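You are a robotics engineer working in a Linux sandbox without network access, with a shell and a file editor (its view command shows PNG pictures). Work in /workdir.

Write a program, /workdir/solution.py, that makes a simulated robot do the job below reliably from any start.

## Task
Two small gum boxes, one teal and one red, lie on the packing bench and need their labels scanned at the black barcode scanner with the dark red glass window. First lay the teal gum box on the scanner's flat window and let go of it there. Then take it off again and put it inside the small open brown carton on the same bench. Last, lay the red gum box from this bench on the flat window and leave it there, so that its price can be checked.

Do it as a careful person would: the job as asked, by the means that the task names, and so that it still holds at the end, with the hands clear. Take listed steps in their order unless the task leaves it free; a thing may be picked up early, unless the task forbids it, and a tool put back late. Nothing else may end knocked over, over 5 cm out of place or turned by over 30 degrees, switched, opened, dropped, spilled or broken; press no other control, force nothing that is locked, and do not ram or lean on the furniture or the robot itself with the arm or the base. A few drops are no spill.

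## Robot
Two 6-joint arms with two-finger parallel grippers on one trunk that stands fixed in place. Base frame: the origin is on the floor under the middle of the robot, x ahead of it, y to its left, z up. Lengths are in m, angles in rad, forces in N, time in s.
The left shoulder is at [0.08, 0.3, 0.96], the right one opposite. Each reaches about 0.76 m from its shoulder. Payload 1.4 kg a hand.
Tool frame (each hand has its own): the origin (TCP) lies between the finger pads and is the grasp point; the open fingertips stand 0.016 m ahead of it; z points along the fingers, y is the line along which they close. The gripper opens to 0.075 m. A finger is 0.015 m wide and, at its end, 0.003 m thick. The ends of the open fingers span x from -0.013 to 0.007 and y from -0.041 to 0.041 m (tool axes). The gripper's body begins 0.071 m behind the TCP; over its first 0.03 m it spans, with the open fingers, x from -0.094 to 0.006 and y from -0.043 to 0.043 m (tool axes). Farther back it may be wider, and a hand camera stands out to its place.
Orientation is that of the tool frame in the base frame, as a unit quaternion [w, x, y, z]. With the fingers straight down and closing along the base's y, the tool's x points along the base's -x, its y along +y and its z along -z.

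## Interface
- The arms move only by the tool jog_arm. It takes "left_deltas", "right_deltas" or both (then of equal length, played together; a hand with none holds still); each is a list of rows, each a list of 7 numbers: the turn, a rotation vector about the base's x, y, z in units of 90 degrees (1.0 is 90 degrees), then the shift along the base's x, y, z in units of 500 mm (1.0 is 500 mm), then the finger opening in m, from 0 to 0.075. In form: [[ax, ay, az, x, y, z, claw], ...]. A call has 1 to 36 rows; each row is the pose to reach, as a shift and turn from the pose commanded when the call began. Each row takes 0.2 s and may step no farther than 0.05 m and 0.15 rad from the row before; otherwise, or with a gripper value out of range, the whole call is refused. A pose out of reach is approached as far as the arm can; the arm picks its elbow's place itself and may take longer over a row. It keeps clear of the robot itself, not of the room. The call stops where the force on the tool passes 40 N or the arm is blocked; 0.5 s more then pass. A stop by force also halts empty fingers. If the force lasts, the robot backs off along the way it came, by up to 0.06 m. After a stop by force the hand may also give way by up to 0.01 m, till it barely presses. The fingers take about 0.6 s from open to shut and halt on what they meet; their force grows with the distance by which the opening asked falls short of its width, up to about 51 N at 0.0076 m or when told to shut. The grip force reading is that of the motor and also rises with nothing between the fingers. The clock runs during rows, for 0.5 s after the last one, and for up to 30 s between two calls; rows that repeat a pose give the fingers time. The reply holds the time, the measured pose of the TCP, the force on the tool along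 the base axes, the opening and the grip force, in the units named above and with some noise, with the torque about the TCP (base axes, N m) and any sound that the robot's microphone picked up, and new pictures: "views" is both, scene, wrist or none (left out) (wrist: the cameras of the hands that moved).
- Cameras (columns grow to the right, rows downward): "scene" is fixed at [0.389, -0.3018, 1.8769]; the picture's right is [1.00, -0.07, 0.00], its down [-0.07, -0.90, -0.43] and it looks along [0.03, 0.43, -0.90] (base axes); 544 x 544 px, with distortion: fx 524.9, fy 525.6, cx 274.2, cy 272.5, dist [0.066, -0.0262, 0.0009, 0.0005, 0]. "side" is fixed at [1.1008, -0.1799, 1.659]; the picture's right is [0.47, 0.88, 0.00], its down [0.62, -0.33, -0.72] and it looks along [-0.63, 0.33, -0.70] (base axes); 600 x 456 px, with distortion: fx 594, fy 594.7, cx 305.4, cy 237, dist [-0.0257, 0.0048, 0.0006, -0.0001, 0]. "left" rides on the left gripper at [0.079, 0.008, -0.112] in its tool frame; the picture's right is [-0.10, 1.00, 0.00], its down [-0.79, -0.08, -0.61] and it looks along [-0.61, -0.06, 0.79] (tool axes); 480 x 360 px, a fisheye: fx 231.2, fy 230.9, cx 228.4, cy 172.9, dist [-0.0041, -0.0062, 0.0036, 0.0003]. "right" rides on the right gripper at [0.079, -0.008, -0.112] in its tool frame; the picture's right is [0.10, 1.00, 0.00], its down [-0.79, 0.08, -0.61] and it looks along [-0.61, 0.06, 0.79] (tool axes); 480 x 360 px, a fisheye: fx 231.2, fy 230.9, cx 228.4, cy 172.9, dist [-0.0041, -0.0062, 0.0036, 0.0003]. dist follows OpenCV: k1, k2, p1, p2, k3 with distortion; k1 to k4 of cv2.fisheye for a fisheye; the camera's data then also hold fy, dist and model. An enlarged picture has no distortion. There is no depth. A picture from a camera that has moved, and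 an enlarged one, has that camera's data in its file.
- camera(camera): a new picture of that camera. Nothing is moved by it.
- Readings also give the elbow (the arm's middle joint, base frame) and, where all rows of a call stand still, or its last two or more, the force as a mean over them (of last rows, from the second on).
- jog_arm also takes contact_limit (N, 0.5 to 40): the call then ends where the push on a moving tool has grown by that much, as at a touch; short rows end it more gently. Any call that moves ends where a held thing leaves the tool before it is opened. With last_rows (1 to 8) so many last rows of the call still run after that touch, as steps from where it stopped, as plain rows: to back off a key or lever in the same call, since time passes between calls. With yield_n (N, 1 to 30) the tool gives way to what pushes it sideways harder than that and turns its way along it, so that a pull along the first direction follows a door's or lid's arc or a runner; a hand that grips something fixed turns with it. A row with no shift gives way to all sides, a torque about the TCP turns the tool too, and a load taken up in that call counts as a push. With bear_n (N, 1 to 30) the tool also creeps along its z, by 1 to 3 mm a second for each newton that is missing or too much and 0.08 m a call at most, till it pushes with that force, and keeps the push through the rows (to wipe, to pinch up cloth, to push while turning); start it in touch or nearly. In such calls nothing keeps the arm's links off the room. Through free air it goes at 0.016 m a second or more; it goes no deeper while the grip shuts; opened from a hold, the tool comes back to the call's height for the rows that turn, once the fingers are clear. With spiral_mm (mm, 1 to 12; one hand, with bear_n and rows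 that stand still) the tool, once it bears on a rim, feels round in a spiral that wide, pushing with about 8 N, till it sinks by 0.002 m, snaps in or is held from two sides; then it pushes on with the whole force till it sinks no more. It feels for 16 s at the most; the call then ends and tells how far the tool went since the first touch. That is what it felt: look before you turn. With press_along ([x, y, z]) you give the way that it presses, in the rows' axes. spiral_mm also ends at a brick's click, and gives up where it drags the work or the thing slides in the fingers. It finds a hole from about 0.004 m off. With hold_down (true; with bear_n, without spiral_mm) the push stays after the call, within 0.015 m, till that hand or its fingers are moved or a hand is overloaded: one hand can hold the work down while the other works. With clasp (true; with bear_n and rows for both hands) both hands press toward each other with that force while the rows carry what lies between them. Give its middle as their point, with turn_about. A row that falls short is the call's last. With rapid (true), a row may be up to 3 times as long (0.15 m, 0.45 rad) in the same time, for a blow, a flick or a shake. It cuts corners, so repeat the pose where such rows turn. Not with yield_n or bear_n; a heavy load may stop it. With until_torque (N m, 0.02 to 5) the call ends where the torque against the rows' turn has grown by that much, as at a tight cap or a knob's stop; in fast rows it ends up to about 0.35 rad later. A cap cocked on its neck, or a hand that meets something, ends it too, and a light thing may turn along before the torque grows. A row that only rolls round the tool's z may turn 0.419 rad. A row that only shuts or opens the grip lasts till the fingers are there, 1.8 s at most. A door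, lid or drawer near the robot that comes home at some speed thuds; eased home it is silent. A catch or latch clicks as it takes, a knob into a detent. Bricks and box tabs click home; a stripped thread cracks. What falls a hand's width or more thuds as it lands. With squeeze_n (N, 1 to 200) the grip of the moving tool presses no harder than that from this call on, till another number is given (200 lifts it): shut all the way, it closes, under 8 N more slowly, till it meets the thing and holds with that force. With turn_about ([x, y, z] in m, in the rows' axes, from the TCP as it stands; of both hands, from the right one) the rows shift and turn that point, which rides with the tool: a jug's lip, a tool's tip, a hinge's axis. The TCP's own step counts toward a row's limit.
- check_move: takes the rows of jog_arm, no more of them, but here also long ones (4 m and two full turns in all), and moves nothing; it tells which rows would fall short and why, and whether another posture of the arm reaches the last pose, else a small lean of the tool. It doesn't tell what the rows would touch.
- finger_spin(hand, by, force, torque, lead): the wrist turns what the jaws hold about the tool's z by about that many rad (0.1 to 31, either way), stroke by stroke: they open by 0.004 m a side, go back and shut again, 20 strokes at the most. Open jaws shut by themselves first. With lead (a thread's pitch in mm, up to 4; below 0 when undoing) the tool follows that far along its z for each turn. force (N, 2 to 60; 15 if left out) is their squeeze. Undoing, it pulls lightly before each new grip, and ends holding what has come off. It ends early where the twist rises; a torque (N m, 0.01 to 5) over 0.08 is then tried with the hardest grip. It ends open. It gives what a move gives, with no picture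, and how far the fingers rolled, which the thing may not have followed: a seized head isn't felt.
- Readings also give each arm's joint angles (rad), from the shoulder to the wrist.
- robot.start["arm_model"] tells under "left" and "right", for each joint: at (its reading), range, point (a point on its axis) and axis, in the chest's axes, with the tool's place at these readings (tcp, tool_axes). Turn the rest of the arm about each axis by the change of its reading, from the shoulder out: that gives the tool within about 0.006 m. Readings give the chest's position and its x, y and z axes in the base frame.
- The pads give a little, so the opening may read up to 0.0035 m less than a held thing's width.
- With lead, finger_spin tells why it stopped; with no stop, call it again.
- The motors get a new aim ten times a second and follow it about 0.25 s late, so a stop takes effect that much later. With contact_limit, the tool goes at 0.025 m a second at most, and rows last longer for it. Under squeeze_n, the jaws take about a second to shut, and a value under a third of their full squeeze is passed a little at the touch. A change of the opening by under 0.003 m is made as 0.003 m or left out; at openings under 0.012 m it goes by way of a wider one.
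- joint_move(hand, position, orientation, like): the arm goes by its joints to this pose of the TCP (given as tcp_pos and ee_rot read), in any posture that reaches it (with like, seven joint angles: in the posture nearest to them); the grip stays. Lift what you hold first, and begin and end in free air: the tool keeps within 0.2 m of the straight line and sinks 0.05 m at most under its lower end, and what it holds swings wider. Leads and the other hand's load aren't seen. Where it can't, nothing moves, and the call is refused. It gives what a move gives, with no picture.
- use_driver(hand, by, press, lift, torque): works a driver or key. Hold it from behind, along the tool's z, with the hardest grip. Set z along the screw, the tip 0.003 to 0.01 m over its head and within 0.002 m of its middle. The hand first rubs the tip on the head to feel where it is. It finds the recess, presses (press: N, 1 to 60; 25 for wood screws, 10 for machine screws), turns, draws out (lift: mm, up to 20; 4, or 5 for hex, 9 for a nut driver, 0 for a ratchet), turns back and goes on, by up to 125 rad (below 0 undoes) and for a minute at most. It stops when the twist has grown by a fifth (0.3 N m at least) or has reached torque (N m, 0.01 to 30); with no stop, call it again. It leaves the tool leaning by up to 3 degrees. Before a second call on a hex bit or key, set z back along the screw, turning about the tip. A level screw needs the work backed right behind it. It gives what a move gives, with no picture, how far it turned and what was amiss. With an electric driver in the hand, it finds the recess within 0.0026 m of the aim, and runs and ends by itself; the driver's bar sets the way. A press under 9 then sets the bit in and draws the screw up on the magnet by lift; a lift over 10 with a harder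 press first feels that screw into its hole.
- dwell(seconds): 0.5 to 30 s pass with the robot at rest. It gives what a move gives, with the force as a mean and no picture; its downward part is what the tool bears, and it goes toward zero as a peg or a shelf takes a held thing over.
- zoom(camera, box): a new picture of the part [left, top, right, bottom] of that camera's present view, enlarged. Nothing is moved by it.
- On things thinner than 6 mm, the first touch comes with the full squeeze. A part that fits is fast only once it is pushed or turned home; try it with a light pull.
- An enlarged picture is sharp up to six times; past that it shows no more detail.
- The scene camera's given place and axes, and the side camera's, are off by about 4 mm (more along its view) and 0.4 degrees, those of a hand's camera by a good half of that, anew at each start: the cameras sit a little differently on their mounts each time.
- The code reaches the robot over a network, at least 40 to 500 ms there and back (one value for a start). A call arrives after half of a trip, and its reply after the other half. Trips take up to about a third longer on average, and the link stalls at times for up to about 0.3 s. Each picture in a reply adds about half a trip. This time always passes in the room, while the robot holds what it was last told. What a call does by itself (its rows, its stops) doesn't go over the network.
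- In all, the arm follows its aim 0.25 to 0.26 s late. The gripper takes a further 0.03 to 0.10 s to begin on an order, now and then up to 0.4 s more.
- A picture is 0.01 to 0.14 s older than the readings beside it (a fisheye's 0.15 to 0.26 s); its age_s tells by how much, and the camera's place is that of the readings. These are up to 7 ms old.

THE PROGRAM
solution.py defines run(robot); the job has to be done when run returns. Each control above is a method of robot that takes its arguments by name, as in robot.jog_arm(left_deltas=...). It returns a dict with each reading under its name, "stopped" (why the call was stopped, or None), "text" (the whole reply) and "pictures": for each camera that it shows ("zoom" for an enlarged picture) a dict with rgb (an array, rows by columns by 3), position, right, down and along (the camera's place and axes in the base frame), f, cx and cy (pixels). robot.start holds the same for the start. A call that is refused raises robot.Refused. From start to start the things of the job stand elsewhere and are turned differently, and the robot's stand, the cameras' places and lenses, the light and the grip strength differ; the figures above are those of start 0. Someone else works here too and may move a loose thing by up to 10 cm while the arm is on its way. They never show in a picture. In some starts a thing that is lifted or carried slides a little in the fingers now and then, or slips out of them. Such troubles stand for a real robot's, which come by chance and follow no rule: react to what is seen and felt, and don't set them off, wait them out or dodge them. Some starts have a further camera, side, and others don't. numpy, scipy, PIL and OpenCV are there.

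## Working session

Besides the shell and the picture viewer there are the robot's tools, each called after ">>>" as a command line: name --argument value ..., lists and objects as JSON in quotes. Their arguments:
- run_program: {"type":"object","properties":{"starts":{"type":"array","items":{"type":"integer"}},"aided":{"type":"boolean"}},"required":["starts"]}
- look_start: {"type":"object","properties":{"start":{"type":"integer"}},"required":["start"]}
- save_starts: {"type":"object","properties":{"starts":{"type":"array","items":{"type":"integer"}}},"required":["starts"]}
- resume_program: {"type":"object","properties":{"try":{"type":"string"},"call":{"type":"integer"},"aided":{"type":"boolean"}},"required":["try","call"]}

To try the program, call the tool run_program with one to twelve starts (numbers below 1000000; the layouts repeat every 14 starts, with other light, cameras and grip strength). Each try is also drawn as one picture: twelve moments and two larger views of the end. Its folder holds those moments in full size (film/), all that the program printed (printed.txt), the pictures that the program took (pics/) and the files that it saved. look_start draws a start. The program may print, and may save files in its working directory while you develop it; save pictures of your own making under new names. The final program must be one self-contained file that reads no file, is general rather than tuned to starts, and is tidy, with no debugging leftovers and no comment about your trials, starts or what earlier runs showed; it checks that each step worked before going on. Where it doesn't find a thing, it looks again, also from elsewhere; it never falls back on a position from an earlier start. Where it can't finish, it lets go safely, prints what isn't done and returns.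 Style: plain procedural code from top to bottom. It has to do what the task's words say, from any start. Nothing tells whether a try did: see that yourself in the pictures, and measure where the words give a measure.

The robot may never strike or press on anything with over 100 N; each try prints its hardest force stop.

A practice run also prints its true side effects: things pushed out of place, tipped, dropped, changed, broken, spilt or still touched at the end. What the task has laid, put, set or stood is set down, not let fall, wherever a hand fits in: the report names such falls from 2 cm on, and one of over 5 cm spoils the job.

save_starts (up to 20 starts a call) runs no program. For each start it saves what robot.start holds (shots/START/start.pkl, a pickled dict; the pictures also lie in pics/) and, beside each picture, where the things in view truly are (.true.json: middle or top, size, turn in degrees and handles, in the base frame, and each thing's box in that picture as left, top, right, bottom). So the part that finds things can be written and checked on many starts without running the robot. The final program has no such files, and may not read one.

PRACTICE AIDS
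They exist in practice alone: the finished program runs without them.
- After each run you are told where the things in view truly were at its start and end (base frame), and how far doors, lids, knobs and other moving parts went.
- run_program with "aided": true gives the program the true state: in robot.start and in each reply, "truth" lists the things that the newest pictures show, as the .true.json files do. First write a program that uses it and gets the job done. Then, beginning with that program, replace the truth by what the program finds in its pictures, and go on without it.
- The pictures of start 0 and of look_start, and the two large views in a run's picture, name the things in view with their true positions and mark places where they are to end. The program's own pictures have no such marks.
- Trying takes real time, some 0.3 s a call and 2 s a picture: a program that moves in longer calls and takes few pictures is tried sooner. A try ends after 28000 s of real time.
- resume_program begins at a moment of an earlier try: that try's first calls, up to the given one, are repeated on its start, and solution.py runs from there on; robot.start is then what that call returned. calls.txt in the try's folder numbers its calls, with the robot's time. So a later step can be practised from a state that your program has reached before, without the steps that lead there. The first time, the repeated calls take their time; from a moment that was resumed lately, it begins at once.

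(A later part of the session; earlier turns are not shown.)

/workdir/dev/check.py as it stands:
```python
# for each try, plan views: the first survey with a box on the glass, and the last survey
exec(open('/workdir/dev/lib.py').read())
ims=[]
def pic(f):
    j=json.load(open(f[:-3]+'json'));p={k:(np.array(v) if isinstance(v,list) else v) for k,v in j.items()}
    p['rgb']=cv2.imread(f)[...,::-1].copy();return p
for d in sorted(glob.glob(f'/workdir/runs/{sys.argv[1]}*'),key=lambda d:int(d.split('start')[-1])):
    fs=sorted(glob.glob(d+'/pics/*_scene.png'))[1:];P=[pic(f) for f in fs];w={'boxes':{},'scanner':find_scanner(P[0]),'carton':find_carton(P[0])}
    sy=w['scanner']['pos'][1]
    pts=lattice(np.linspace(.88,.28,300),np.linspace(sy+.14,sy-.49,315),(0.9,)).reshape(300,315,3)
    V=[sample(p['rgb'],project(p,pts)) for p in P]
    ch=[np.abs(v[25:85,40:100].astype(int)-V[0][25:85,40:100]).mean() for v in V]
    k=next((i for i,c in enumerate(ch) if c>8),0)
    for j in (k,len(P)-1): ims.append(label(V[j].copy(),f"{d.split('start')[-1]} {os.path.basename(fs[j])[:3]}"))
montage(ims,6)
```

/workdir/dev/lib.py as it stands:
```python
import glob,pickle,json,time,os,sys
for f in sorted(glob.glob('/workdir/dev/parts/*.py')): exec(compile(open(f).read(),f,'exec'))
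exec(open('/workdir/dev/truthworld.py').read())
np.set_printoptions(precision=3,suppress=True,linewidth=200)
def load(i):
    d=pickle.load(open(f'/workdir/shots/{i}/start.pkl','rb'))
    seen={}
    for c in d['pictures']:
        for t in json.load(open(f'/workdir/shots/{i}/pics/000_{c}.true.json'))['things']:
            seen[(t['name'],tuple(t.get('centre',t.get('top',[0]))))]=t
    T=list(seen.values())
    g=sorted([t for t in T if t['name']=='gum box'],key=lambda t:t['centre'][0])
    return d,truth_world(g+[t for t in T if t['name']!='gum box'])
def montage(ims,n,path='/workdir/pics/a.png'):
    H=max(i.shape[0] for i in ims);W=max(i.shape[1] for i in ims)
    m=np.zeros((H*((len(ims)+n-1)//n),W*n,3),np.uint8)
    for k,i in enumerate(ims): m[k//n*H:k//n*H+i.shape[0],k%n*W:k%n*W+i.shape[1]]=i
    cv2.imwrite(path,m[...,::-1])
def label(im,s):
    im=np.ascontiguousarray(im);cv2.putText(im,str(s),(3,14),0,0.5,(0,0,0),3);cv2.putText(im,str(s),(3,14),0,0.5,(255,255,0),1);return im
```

>>> run_program --starts '[300,301,302,303,304,305,306,307,308,309,310,311]'

```text
start 300: the program ran to its end; ended at 258 s after 127 calls; force stops 0; side effects: none; picture: runs/030_start300/film.png
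truly, at the start (base frame, m): gum box middle [0.35, 0.166, 0.875], turned -74.0 degrees; price checker window top [0.772, 0.285, 0.9], turned -86.0 degrees; order carton top [0.519, -0.037, 0.863], turned -129.0 degrees; gum box middle [0.486, 0.288, 0.875], turned 70.0 degrees; order carton middle [0.519, -0.037, 0.91], turned -129.0 degrees; turkish delight box middle [0.63, 0.48, 0.88], turned -90.0 degrees; turkish delight box middle [0.63, 0.68, 0.88], turned -90.0 degrees
truly, at the end (base frame, m): gum box middle [0.513, -0.044, 0.879], turned -126.0 degrees; price checker window top [0.772, 0.285, 0.9], turned -86.0 degrees; order carton top [0.519, -0.037, 0.863], turned -129.0 degrees; gum box middle [0.766, 0.283, 0.915], turned 0.0 degrees; biscuit pack middle [0.42, 0.75, 0.891], turned -90.0 degrees; turkish delight box middle [0.63, 0.48, 0.88], turned -90.0 degrees
truly, parts that move: date coder power switch turns from 0 (shut) to 90 (open) degrees: 0 at the start, 0 to 0 on the way, 0 at the end; tape feeder tape roll turns from 0 (shut) to 360 (open) degrees: 0 at the start, 0 to 0 on the way, 0 at the end; tape feeder lever turns from 0 (shut) to 70 (open) degrees: -0 at the start, -0 to -0 on the way, -0 at the end; date coder lever turns from 42 (shut) to -3 (open) degrees: 42 at the start, 42 to 42 on the way, 42 at the end
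The teal box lies on the scanner.
The teal box is not where it was seen.
The teal box lies in the carton.
The red box lies on the scanner.

start 301: the program ran to its end; ended at 209 s after 123 calls; force stops 0; side effects: none; picture: runs/030_start301/film.png
truly, at the start (base frame, m): gum box middle [0.432, 0.138, 0.875], turned -3.0 degrees; price checker window top [0.772, 0.185, 0.9], turned -86.0 degrees; order carton top [0.551, -0.139, 0.863], turned -102.0 degrees; gum box middle [0.586, 0.141, 0.875], turned -35.0 degrees; order carton middle [0.551, -0.139, 0.91], turned -102.0 degrees; turkish delight box middle [0.63, 0.38, 0.88], turned -90.0 degrees; biscuit pack middle [0.42, 0.65, 0.891], turned -90.0 degrees; turkish delight box middle [0.63, 0.58, 0.88], turned -90.0 degrees; date coder power switch middle [0.803, 0.41, 0.886], turned to 0.0 degrees (shut 0.0, open 90.0)
truly, at the end (base frame, m): gum box middle [0.544, -0.137, 0.879], turned 1.0 degrees; price checker window top [0.772, 0.185, 0.9], turned -86.0 degrees; order carton top [0.551, -0.139, 0.863], turned -102.0 degrees; gum box middle [0.765, 0.189, 0.915], turned -8.0 degrees; biscuit pack middle [0.42, 0.65, 0.891], turned -90.0 degrees; turkish delight box middle [0.63, 0.38, 0.88], turned -90.0 degrees; turkish delight box middle [0.63, 0.58, 0.88], turned -90.0 degrees; hazelnut spread tub middle [0.42, 0.85, 0.88], turned -90.0 degrees
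truly, parts that move: date coder power switch turns from 0 (shut) to 90 (open) degrees: 0 at the start, 0 to 0 on the way, 0 at the end; tape feeder tape roll turns from 0 (shut) to 360 (open) degrees: 0 at the start, 0 to 0 on the way, 0 at the end; date coder lever turns from 42 (shut) to -3 (open) degrees: 42 at the start, 42 to 42 on the way, 42 at the end; tape feeder lever turns from 0 (shut) to 70 (open) degrees: -0 at the start, -0 to -0 on the way, -0 at the end
The teal box lies on the scanner.
The teal box lies in the carton.
The red box lies on the scanner.

start 302: the program ran to its end; ended at 265 s after 119 calls; force stops 0; side effects: none; picture: runs/030_start302/film.png
truly, at the start (base frame, m): gum box middle [0.382, 0.116, 0.875], turned -18.0 degrees; price checker window top [0.772, 0.285, 0.9], turned -86.0 degrees; order carton top [0.481, -0.055, 0.863], turned -111.0 degrees; gum box middle [0.435, 0.264, 0.875], turned 105.0 degrees; order carton middle [0.481, -0.055, 0.91], turned -111.0 degrees; turkish delight box middle [0.63, 0.48, 0.88], turned -90.0 degrees
truly, at the end (base frame, m): gum box middle [0.482, -0.055, 0.879], turned -22.0 degrees; price checker window top [0.772, 0.285, 0.9], turned -86.0 degrees; order carton top [0.481, -0.055, 0.863], turned -111.0 degrees; gum box middle [0.762, 0.293, 0.915], turned 179.0 degrees; biscuit pack middle [0.42, 0.75, 0.891], turned -90.0 degrees; turkish delight box middle [0.63, 0.48, 0.88], turned -90.0 degrees
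truly, parts that move: date coder power switch turns from 0 (shut) to 90 (open) degrees: 0 at the start, 0 to 0 on the way, 0 at the end; tape feeder tape roll turns from 0 (shut) to 360 (open) degrees: 0 at the start, 0 to 0 on the way, 0 at the end; date coder lever turns from 42 (shut) to -3 (open) degrees: 42 at the start, 42 to 42 on the way, 42 at the end; tape feeder lever turns from 0 (shut) to 70 (open) degrees: -0 at the start, -0 to -0 on the way, -0 at the end
The teal box lies on the scanner.
The teal box lies in the carton.
The red box lies on the scanner.

start 303: the program ran to its end; ended at 267 s after 132 calls; force stops 0; side effects: none; picture: runs/030_start303/film.png
truly, at the start (base frame, m): gum box middle [0.359, 0.058, 0.875], turned -23.0 degrees; price checker window top [0.772, 0.185, 0.9], turned -86.0 degrees; order carton top [0.388, -0.157, 0.863], turned -2.0 degrees; gum box middle [0.516, 0.032, 0.875], turned 169.0 degrees; order carton middle [0.388, -0.157, 0.91], turned -2.0 degrees; turkish delight box middle [0.63, 0.38, 0.88], turned -90.0 degrees; biscuit pack middle [0.42, 0.65, 0.891], turned -90.0 degrees; turkish delight box middle [0.63, 0.58, 0.88], turned -90.0 degrees; date coder power switch middle [0.803, 0.41, 0.886], turned to 0.0 degrees (shut 0.0, open 90.0)
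truly, at the end (base frame, m): gum box middle [0.378, -0.158, 0.879], turned 178.0 degrees; price checker window top [0.772, 0.185, 0.9], turned -86.0 degrees; order carton top [0.389, -0.157, 0.863], turned -2.0 degrees; gum box middle [0.77, 0.194, 0.915], turned 175.0 degrees; biscuit pack middle [0.42, 0.65, 0.891], turned -90.0 degrees; order carton middle [0.389, -0.157, 0.91], turned -2.0 degrees; turkish delight box middle [0.63, 0.38, 0.88], turned -90.0 degrees; turkish delight box middle [0.63, 0.58, 0.88], turned -90.0 degrees
truly, parts that move: date coder power switch turns from 0 (shut) to 90 (open) degrees: 0 at the start, 0 to 0 on the way, 0 at the end; tape feeder tape roll turns from 0 (shut) to 360 (open) degrees: 0 at the start, 0 to 0 on the way, 0 at the end; date coder lever turns from 42 (shut) to -3 (open) degrees: 42 at the start, 42 to 42 on the way, 42 at the end; tape feeder lever turns from 0 (shut) to 70 (open) degrees: -0 at the start, -0 to -0 on the way, -0 at the end
The teal box lies on the scanner.
The teal box is not where it was seen.
The teal box lies in the carton.
The red box lies on the scanner.

start 304: the program ran to its end; ended at 258 s after 122 calls; force stops 0; side effects: none; picture: runs/030_start304/film.png
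truly, at the start (base frame, m): gum box middle [0.365, 0.102, 0.875], turned 112.0 degrees; price checker window top [0.772, 0.185, 0.9], turned -86.0 degrees; order carton top [0.514, -0.131, 0.863], turned -16.0 degrees; gum box middle [0.548, 0.124, 0.875], turned 6.0 degrees; order carton middle [0.514, -0.131, 0.91], turned -16.0 degrees; turkish delight box middle [0.63, 0.38, 0.88], turned -90.0 degrees; biscuit pack middle [0.42, 0.65, 0.891], turned -90.0 degrees; turkish delight box middle [0.63, 0.58, 0.88], turned -90.0 degrees; date coder power switch middle [0.803, 0.41, 0.886], turned to 0.0 degrees (shut 0.0, open 90.0)
truly, at the end (base frame, m): gum box middle [0.506, -0.123, 0.879], turned -13.0 degrees; price checker window top [0.772, 0.185, 0.9], turned -86.0 degrees; order carton top [0.515, -0.127, 0.863], turned -16.0 degrees; gum box middle [0.769, 0.189, 0.915], turned -7.0 degrees; biscuit pack middle [0.42, 0.65, 0.891], turned -90.0 degrees; turkish delight box middle [0.63, 0.38, 0.88], turned -90.0 degrees; turkish delight box middle [0.63, 0.58, 0.88], turned -90.0 degrees; order carton middle [0.515, -0.127, 0.91], turned -16.0 degrees
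truly, parts that move: date coder power switch turns from 0 (shut) to 90 (open) degrees: 0 at the start, 0 to 0 on the way, 0 at the end; tape feeder tape roll turns from 0 (shut) to 360 (open) degrees: 0 at the start, 0 to 0 on the way, 0 at the end; date coder lever turns from 42 (shut) to -3 (open) degrees: 42 at the start, 42 to 42 on the way, 42 at the end; tape feeder lever turns from 0 (shut) to 70 (open) degrees: -0 at the start, -0 to -0 on the way, -0 at the end
The teal box lies on the scanner.
The teal box lies in the carton.
The red box lies on the scanner.

start 305: the program ran to its end; ended at 265 s after 126 calls; force stops 0; side effects: none; picture: runs/030_start305/film.png
truly, at the start (base frame, m): gum box middle [0.378, 0.067, 0.875], turned 123.0 degrees; price checker window top [0.772, 0.185, 0.9], turned -86.0 degrees; order carton top [0.454, -0.165, 0.863], turned 160.0 degrees; gum box middle [0.534, 0.073, 0.875], turned -114.0 degrees; turkish delight box middle [0.63, 0.38, 0.88], turned -90.0 degrees; order carton middle [0.454, -0.165, 0.91], turned 160.0 degrees; biscuit pack middle [0.42, 0.65, 0.891], turned -90.0 degrees; turkish delight box middle [0.63, 0.58, 0.88], turned -90.0 degrees; date coder power switch middle [0.803, 0.41, 0.886], turned to 0.0 degrees (shut 0.0, open 90.0)
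truly, at the end (base frame, m): gum box middle [0.455, -0.177, 0.879], turned -121.0 degrees; price checker window top [0.772, 0.185, 0.9], turned -86.0 degrees; order carton top [0.458, -0.168, 0.863], turned 160.0 degrees; gum box middle [0.769, 0.189, 0.915], turned -6.0 degrees; biscuit pack middle [0.42, 0.65, 0.891], turned -90.0 degrees; order carton middle [0.458, -0.168, 0.91], turned 160.0 degrees; turkish delight box middle [0.63, 0.38, 0.88], turned -90.0 degrees; turkish delight box middle [0.63, 0.58, 0.88], turned -90.0 degrees
truly, parts that move: date coder power switch turns from 0 (shut) to 90 (open) degrees: 0 at the start, 0 to 0 on the way, 0 at the end; tape feeder tape roll turns from 0 (shut) to 360 (open) degrees: 0 at the start, 0 to 0 on the way, 0 at the end; date coder lever turns from 42 (shut) to -3 (open) degrees: 42 at the start, 42 to 42 on the way, 42 at the end; tape feeder lever turns from 0 (shut) to 70 (open) degrees: -0 at the start, -0 to -0 on the way, -0 at the end
The teal box is not where it was seen.
The teal box lies on the scanner.
The teal box lies in the carton.
The red box lies on the scanner.

start 306: the program ran to its end; ended at 286 s after 155 calls; force stops 0; side effects: none; picture: runs/030_start306/film.png
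truly, at the start (base frame, m): gum box middle [0.34, 0.111, 0.875], turned 153.0 degrees; price checker window top [0.772, 0.235, 0.9], turned -86.0 degrees; order carton top [0.52, -0.093, 0.863], turned -90.0 degrees; gum box middle [0.473, 0.183, 0.875], turned -165.0 degrees; order carton middle [0.52, -0.093, 0.91], turned -90.0 degrees; turkish delight box middle [0.63, 0.43, 0.88], turned -90.0 degrees; biscuit pack middle [0.42, 0.7, 0.891], turned -90.0 degrees; turkish delight box middle [0.63, 0.63, 0.88], turned -90.0 degrees; date coder power switch middle [0.803, 0.46, 0.886], turned to 0.0 degrees (shut 0.0, open 90.0)
truly, at the end (base frame, m): gum box middle [0.525, -0.094, 0.879], turned 180.0 degrees; price checker window top [0.772, 0.235, 0.9], turned -86.0 degrees; order carton top [0.52, -0.093, 0.863], turned -90.0 degrees; gum box middle [0.767, 0.239, 0.915], turned 175.0 degrees; biscuit pack middle [0.42, 0.7, 0.891], turned -90.0 degrees; turkish delight box middle [0.63, 0.43, 0.88], turned -90.0 degrees; turkish delight box middle [0.63, 0.63, 0.88], turned -90.0 degrees
truly, parts that move: date coder power switch turns from 0 (shut) to 90 (open) degrees: 0 at the start, 0 to 0 on the way, 0 at the end; tape feeder tape roll turns from 0 (shut) to 360 (open) degrees: 0 at the start, 0 to 0 on the way, 0 at the end; date coder lever turns from 42 (shut) to -3 (open) degrees: 42 at the start, 42 to 42 on the way, 42 at the end; tape feeder lever turns from 0 (shut) to 70 (open) degrees: -0 at the start, -0 to -0 on the way, -0 at the end
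The teal box lies on the scanner.
The teal box lies in the carton.
The red box lies on the scanner.

start 307: the program ran to its end; ended at 319 s after 159 calls; force stops 0; side effects: none; picture: runs/030_start307/film.png
truly, at the start (base frame, m): gum box middle [0.352, 0.071, 0.875], turned 173.0 degrees; price checker window top [0.772, 0.185, 0.9], turned -86.0 degrees; order carton top [0.449, -0.143, 0.863], turned -162.0 degrees; gum box middle [0.45, 0.157, 0.875], turned -136.0 degrees; order carton middle [0.449, -0.143, 0.91], turned -162.0 degrees; turkish delight box middle [0.63, 0.38, 0.88], turned -90.0 degrees; biscuit pack middle [0.42, 0.65, 0.891], turned -90.0 degrees; turkish delight box middle [0.63, 0.58, 0.88], turned -90.0 degrees; date coder power switch middle [0.803, 0.41, 0.886], turned to 0.0 degrees (shut 0.0, open 90.0)
truly, at the end (base frame, m): gum box middle [0.44, -0.146, 0.879], turned -160.0 degrees; price checker window top [0.772, 0.185, 0.9], turned -86.0 degrees; order carton top [0.449, -0.143, 0.863], turned -162.0 degrees; gum box middle [0.767, 0.192, 0.915], turned 173.0 degrees; biscuit pack middle [0.42, 0.65, 0.891], turned -90.0 degrees; order carton middle [0.449, -0.143, 0.91], turned -162.0 degrees; turkish delight box middle [0.63, 0.38, 0.88], turned -90.0 degrees; turkish delight box middle [0.63, 0.58, 0.88], turned -90.0 degrees
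truly, parts that move: date coder power switch turns from 0 (shut) to 90 (open) degrees: 0 at the start, 0 to 0 on the way, 0 at the end; tape feeder tape roll turns from 0 (shut) to 360 (open) degrees: 0 at the start, 0 to 0 on the way, 0 at the end; date coder lever turns from 42 (shut) to -3 (open) degrees: 42 at the start, 42 to 42 on the way, 42 at the end; tape feeder lever turns from 0 (shut) to 70 (open) degrees: -0 at the start, -0 to -0 on the way, -0 at the end
The teal box lies on the scanner.
The teal box is not where it was seen.
The teal box lies in the carton.
The red box lies on the scanner.

start 308: the program ran to its end; ended at 252 s after 141 calls; force stops 0; side effects: none; picture: runs/030_start308/film.png
truly, at the start (base frame, m): gum box middle [0.334, 0.095, 0.875], turned -61.0 degrees; price checker window top [0.772, 0.285, 0.9], turned -86.0 degrees; order carton top [0.534, -0.039, 0.863], turned -16.0 degrees; gum box middle [0.514, 0.197, 0.875], turned 127.0 degrees; turkish delight box middle [0.63, 0.48, 0.88], turned -90.0 degrees; order carton middle [0.534, -0.039, 0.91], turned -16.0 degrees; turkish delight box middle [0.63, 0.68, 0.88], turned -90.0 degrees
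truly, at the end (base frame, m): gum box middle [0.532, -0.039, 0.879], turned 72.0 degrees; price checker window top [0.772, 0.285, 0.9], turned -86.0 degrees; order carton top [0.534, -0.039, 0.863], turned -16.0 degrees; gum box middle [0.767, 0.286, 0.915], turned 180.0 degrees; biscuit pack middle [0.42, 0.75, 0.891], turned -90.0 degrees; turkish delight box middle [0.63, 0.48, 0.88], turned -90.0 degrees
truly, parts that move: date coder power switch turns from 0 (shut) to 90 (open) degrees: 0 at the start, 0 to 0 on the way, 0 at the end; tape feeder tape roll turns from 0 (shut) to 360 (open) degrees: 0 at the start, 0 to 0 on the way, 0 at the end; tape feeder lever turns from 0 (shut) to 70 (open) degrees: -0 at the start, -0 to -0 on the way, -0 at the end; date coder lever turns from 42 (shut) to -3 (open) degrees: 42 at the start, 42 to 42 on the way, 42 at the end
The teal box lies on the scanner.
The left hand stopped: stopped in row 7 (left hand): the held thing left the tool; the commanded pose is now the measured one
The teal box lies in the carton.
The red box lies on the scanner.

start 309: the program ran to its end; ended at 230 s after 126 calls; force stops 0; side effects: none; picture: runs/030_start309/film.png
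truly, at the start (base frame, m): gum box middle [0.38, 0.135, 0.875], turned -88.0 degrees; price checker window top [0.772, 0.285, 0.9], turned -86.0 degrees; order carton top [0.465, -0.072, 0.863], turned 90.0 degrees; gum box middle [0.569, 0.11, 0.875], turned 12.0 degrees; order carton middle [0.465, -0.072, 0.91], turned 90.0 degrees; turkish delight box middle [0.63, 0.48, 0.88], turned -90.0 degrees; turkish delight box middle [0.63, 0.68, 0.88], turned -90.0 degrees; biscuit pack middle [0.42, 0.75, 0.891], turned -90.0 degrees
truly, at the end (base frame, m): gum box middle [0.448, -0.077, 0.879], turned 13.0 degrees; price checker window top [0.772, 0.285, 0.9], turned -86.0 degrees; order carton top [0.465, -0.072, 0.863], turned 90.0 degrees; gum box middle [0.767, 0.285, 0.915], turned 2.0 degrees; biscuit pack middle [0.42, 0.75, 0.891], turned -90.0 degrees; turkish delight box middle [0.63, 0.48, 0.88], turned -90.0 degrees
truly, parts that move: date coder power switch turns from 0 (shut) to 90 (open) degrees: 0 at the start, 0 to 0 on the way, 0 at the end; tape feeder tape roll turns from 0 (shut) to 360 (open) degrees: 0 at the start, 0 to 0 on the way, 0 at the end; tape feeder lever turns from 0 (shut) to 70 (open) degrees: -0 at the start, -0 to -0 on the way, -0 at the end; date coder lever turns from 42 (shut) to -3 (open) degrees: 42 at the start, 42 to 42 on the way, 42 at the end
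The teal box lies on the scanner.
The teal box lies in the carton.
The red box lies on the scanner.

start 310: the program ran to its end; ended at 225 s after 118 calls; force stops 0; side effects: none; picture: runs/030_start310/film.png
truly, at the start (base frame, m): gum box middle [0.384, 0.138, 0.875], turned -124.0 degrees; price checker window top [0.772, 0.185, 0.9], turned -86.0 degrees; order carton top [0.566, -0.133, 0.863], turned -167.0 degrees; gum box middle [0.525, 0.196, 0.875], turned 100.0 degrees; order carton middle [0.566, -0.133, 0.91], turned -167.0 degrees; turkish delight box middle [0.63, 0.38, 0.88], turned -90.0 degrees; biscuit pack middle [0.42, 0.65, 0.891], turned -90.0 degrees; turkish delight box middle [0.63, 0.58, 0.88], turned -90.0 degrees; date coder power switch middle [0.803, 0.41, 0.886], turned to 0.0 degrees (shut 0.0, open 90.0)
truly, at the end (base frame, m): gum box middle [0.554, -0.137, 0.879], turned -169.0 degrees; price checker window top [0.772, 0.185, 0.9], turned -86.0 degrees; order carton top [0.566, -0.133, 0.863], turned -167.0 degrees; gum box middle [0.767, 0.195, 0.915], turned 176.0 degrees; biscuit pack middle [0.42, 0.65, 0.891], turned -90.0 degrees; turkish delight box middle [0.63, 0.38, 0.88], turned -90.0 degrees; turkish delight box middle [0.63, 0.58, 0.88], turned -90.0 degrees; hazelnut spread tub middle [0.42, 0.85, 0.88], turned -90.0 degrees
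truly, parts that move: date coder power switch turns from 0 (shut) to 90 (open) degrees: 0 at the start, 0 to 0 on the way, 0 at the end; tape feeder tape roll turns from 0 (shut) to 360 (open) degrees: 0 at the start, 0 to 0 on the way, 0 at the end; date coder lever turns from 42 (shut) to -3 (open) degrees: 42 at the start, 42 to 42 on the way, 42 at the end; tape feeder lever turns from 0 (shut) to 70 (open) degrees: -0 at the start, -0 to -0 on the way, -0 at the end
The teal box lies on the scanner.
The teal box lies in the carton.
The red box lies on the scanner.

start 311: the program ran to its end; ended at 255 s after 126 calls; force stops 0; side effects: none; picture: runs/030_start311/film.png
truly, at the start (base frame, m): gum box middle [0.338, 0.059, 0.875], turned 65.0 degrees; price checker window top [0.772, 0.285, 0.9], turned -86.0 degrees; order carton top [0.55, -0.067, 0.863], turned -157.0 degrees; gum box middle [0.487, 0.186, 0.875], turned -62.0 degrees; order carton middle [0.55, -0.067, 0.91], turned -157.0 degrees; turkish delight box middle [0.63, 0.48, 0.88], turned -90.0 degrees; turkish delight box middle [0.63, 0.68, 0.88], turned -90.0 degrees; biscuit pack middle [0.42, 0.75, 0.891], turned -90.0 degrees
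truly, at the end (base frame, m): gum box middle [0.544, -0.072, 0.879], turned -159.0 degrees; price checker window top [0.772, 0.285, 0.9], turned -86.0 degrees; order carton top [0.55, -0.067, 0.863], turned -157.0 degrees; gum box middle [0.768, 0.291, 0.915], turned 0.0 degrees; biscuit pack middle [0.42, 0.75, 0.891], turned -90.0 degrees; turkish delight box middle [0.63, 0.48, 0.88], turned -90.0 degrees
truly, parts that move: date coder power switch turns from 0 (shut) to 90 (open) degrees: 0 at the start, 0 to 0 on the way, 0 at the end; tape feeder tape roll turns from 0 (shut) to 360 (open) degrees: 0 at the start, 0 to 0 on the way, 0 at the end; tape feeder lever turns from 0 (shut) to 70 (open) degrees: -0 at the start, -0 to -0 on the way, -0 at the end; date coder lever turns from 42 (shut) to -3 (open) degrees: 42 at the start, 42 to 42 on the way, 42 at the end
The teal box lies on the scanner.
The teal box lies in the carton.
The red box lies on the scanner.
```

```bash
cd /workdir && cmp solution.py dev/cand_029.py && cp solution.py dev/good_030.py; python3 dev/check.py 030; grep -n "left the tool" runs/030_start*/printed.txt | cut -c1-80
```

```text
runs/030_start308/printed.txt:2:The left hand stopped: stopped in row 7 (left ha
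```

View /workdir/pics/a.png

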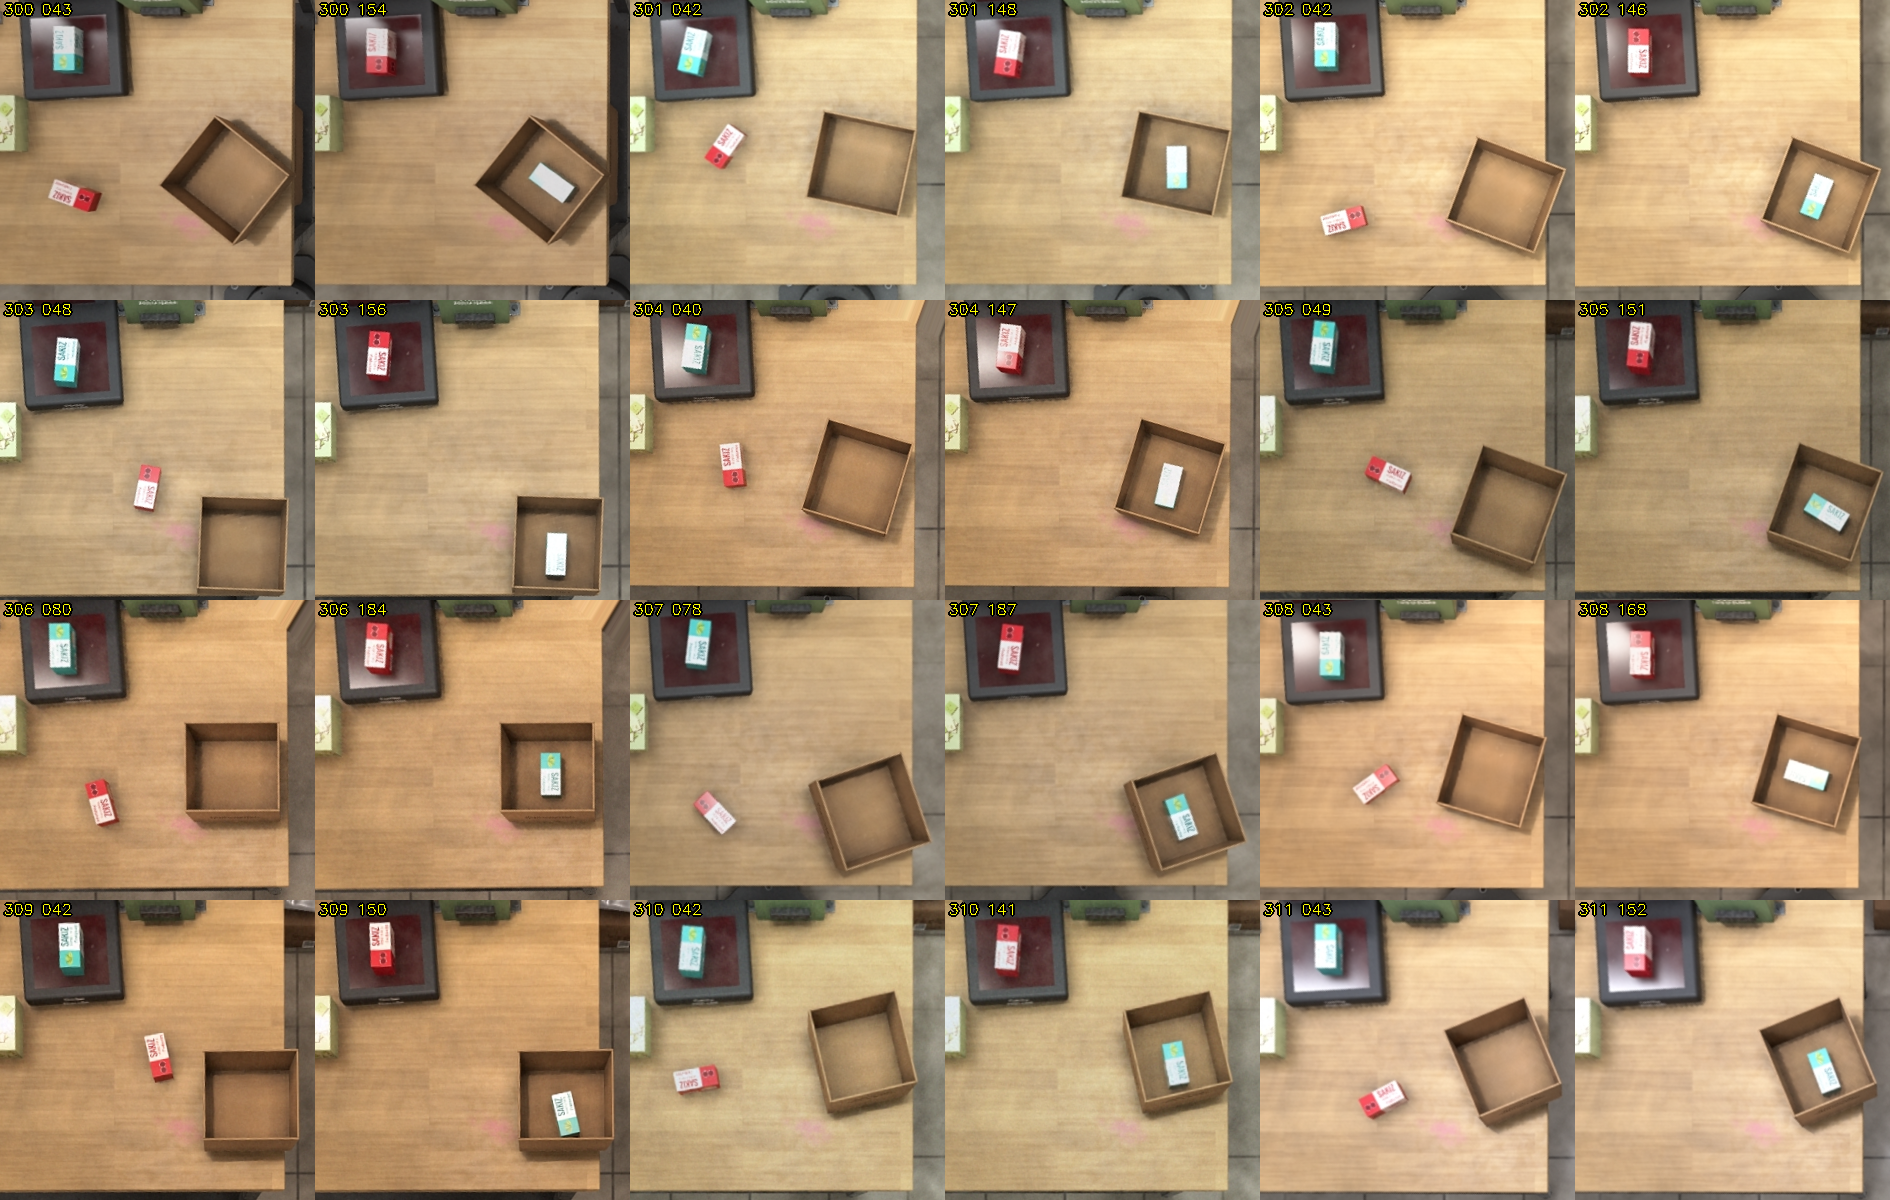

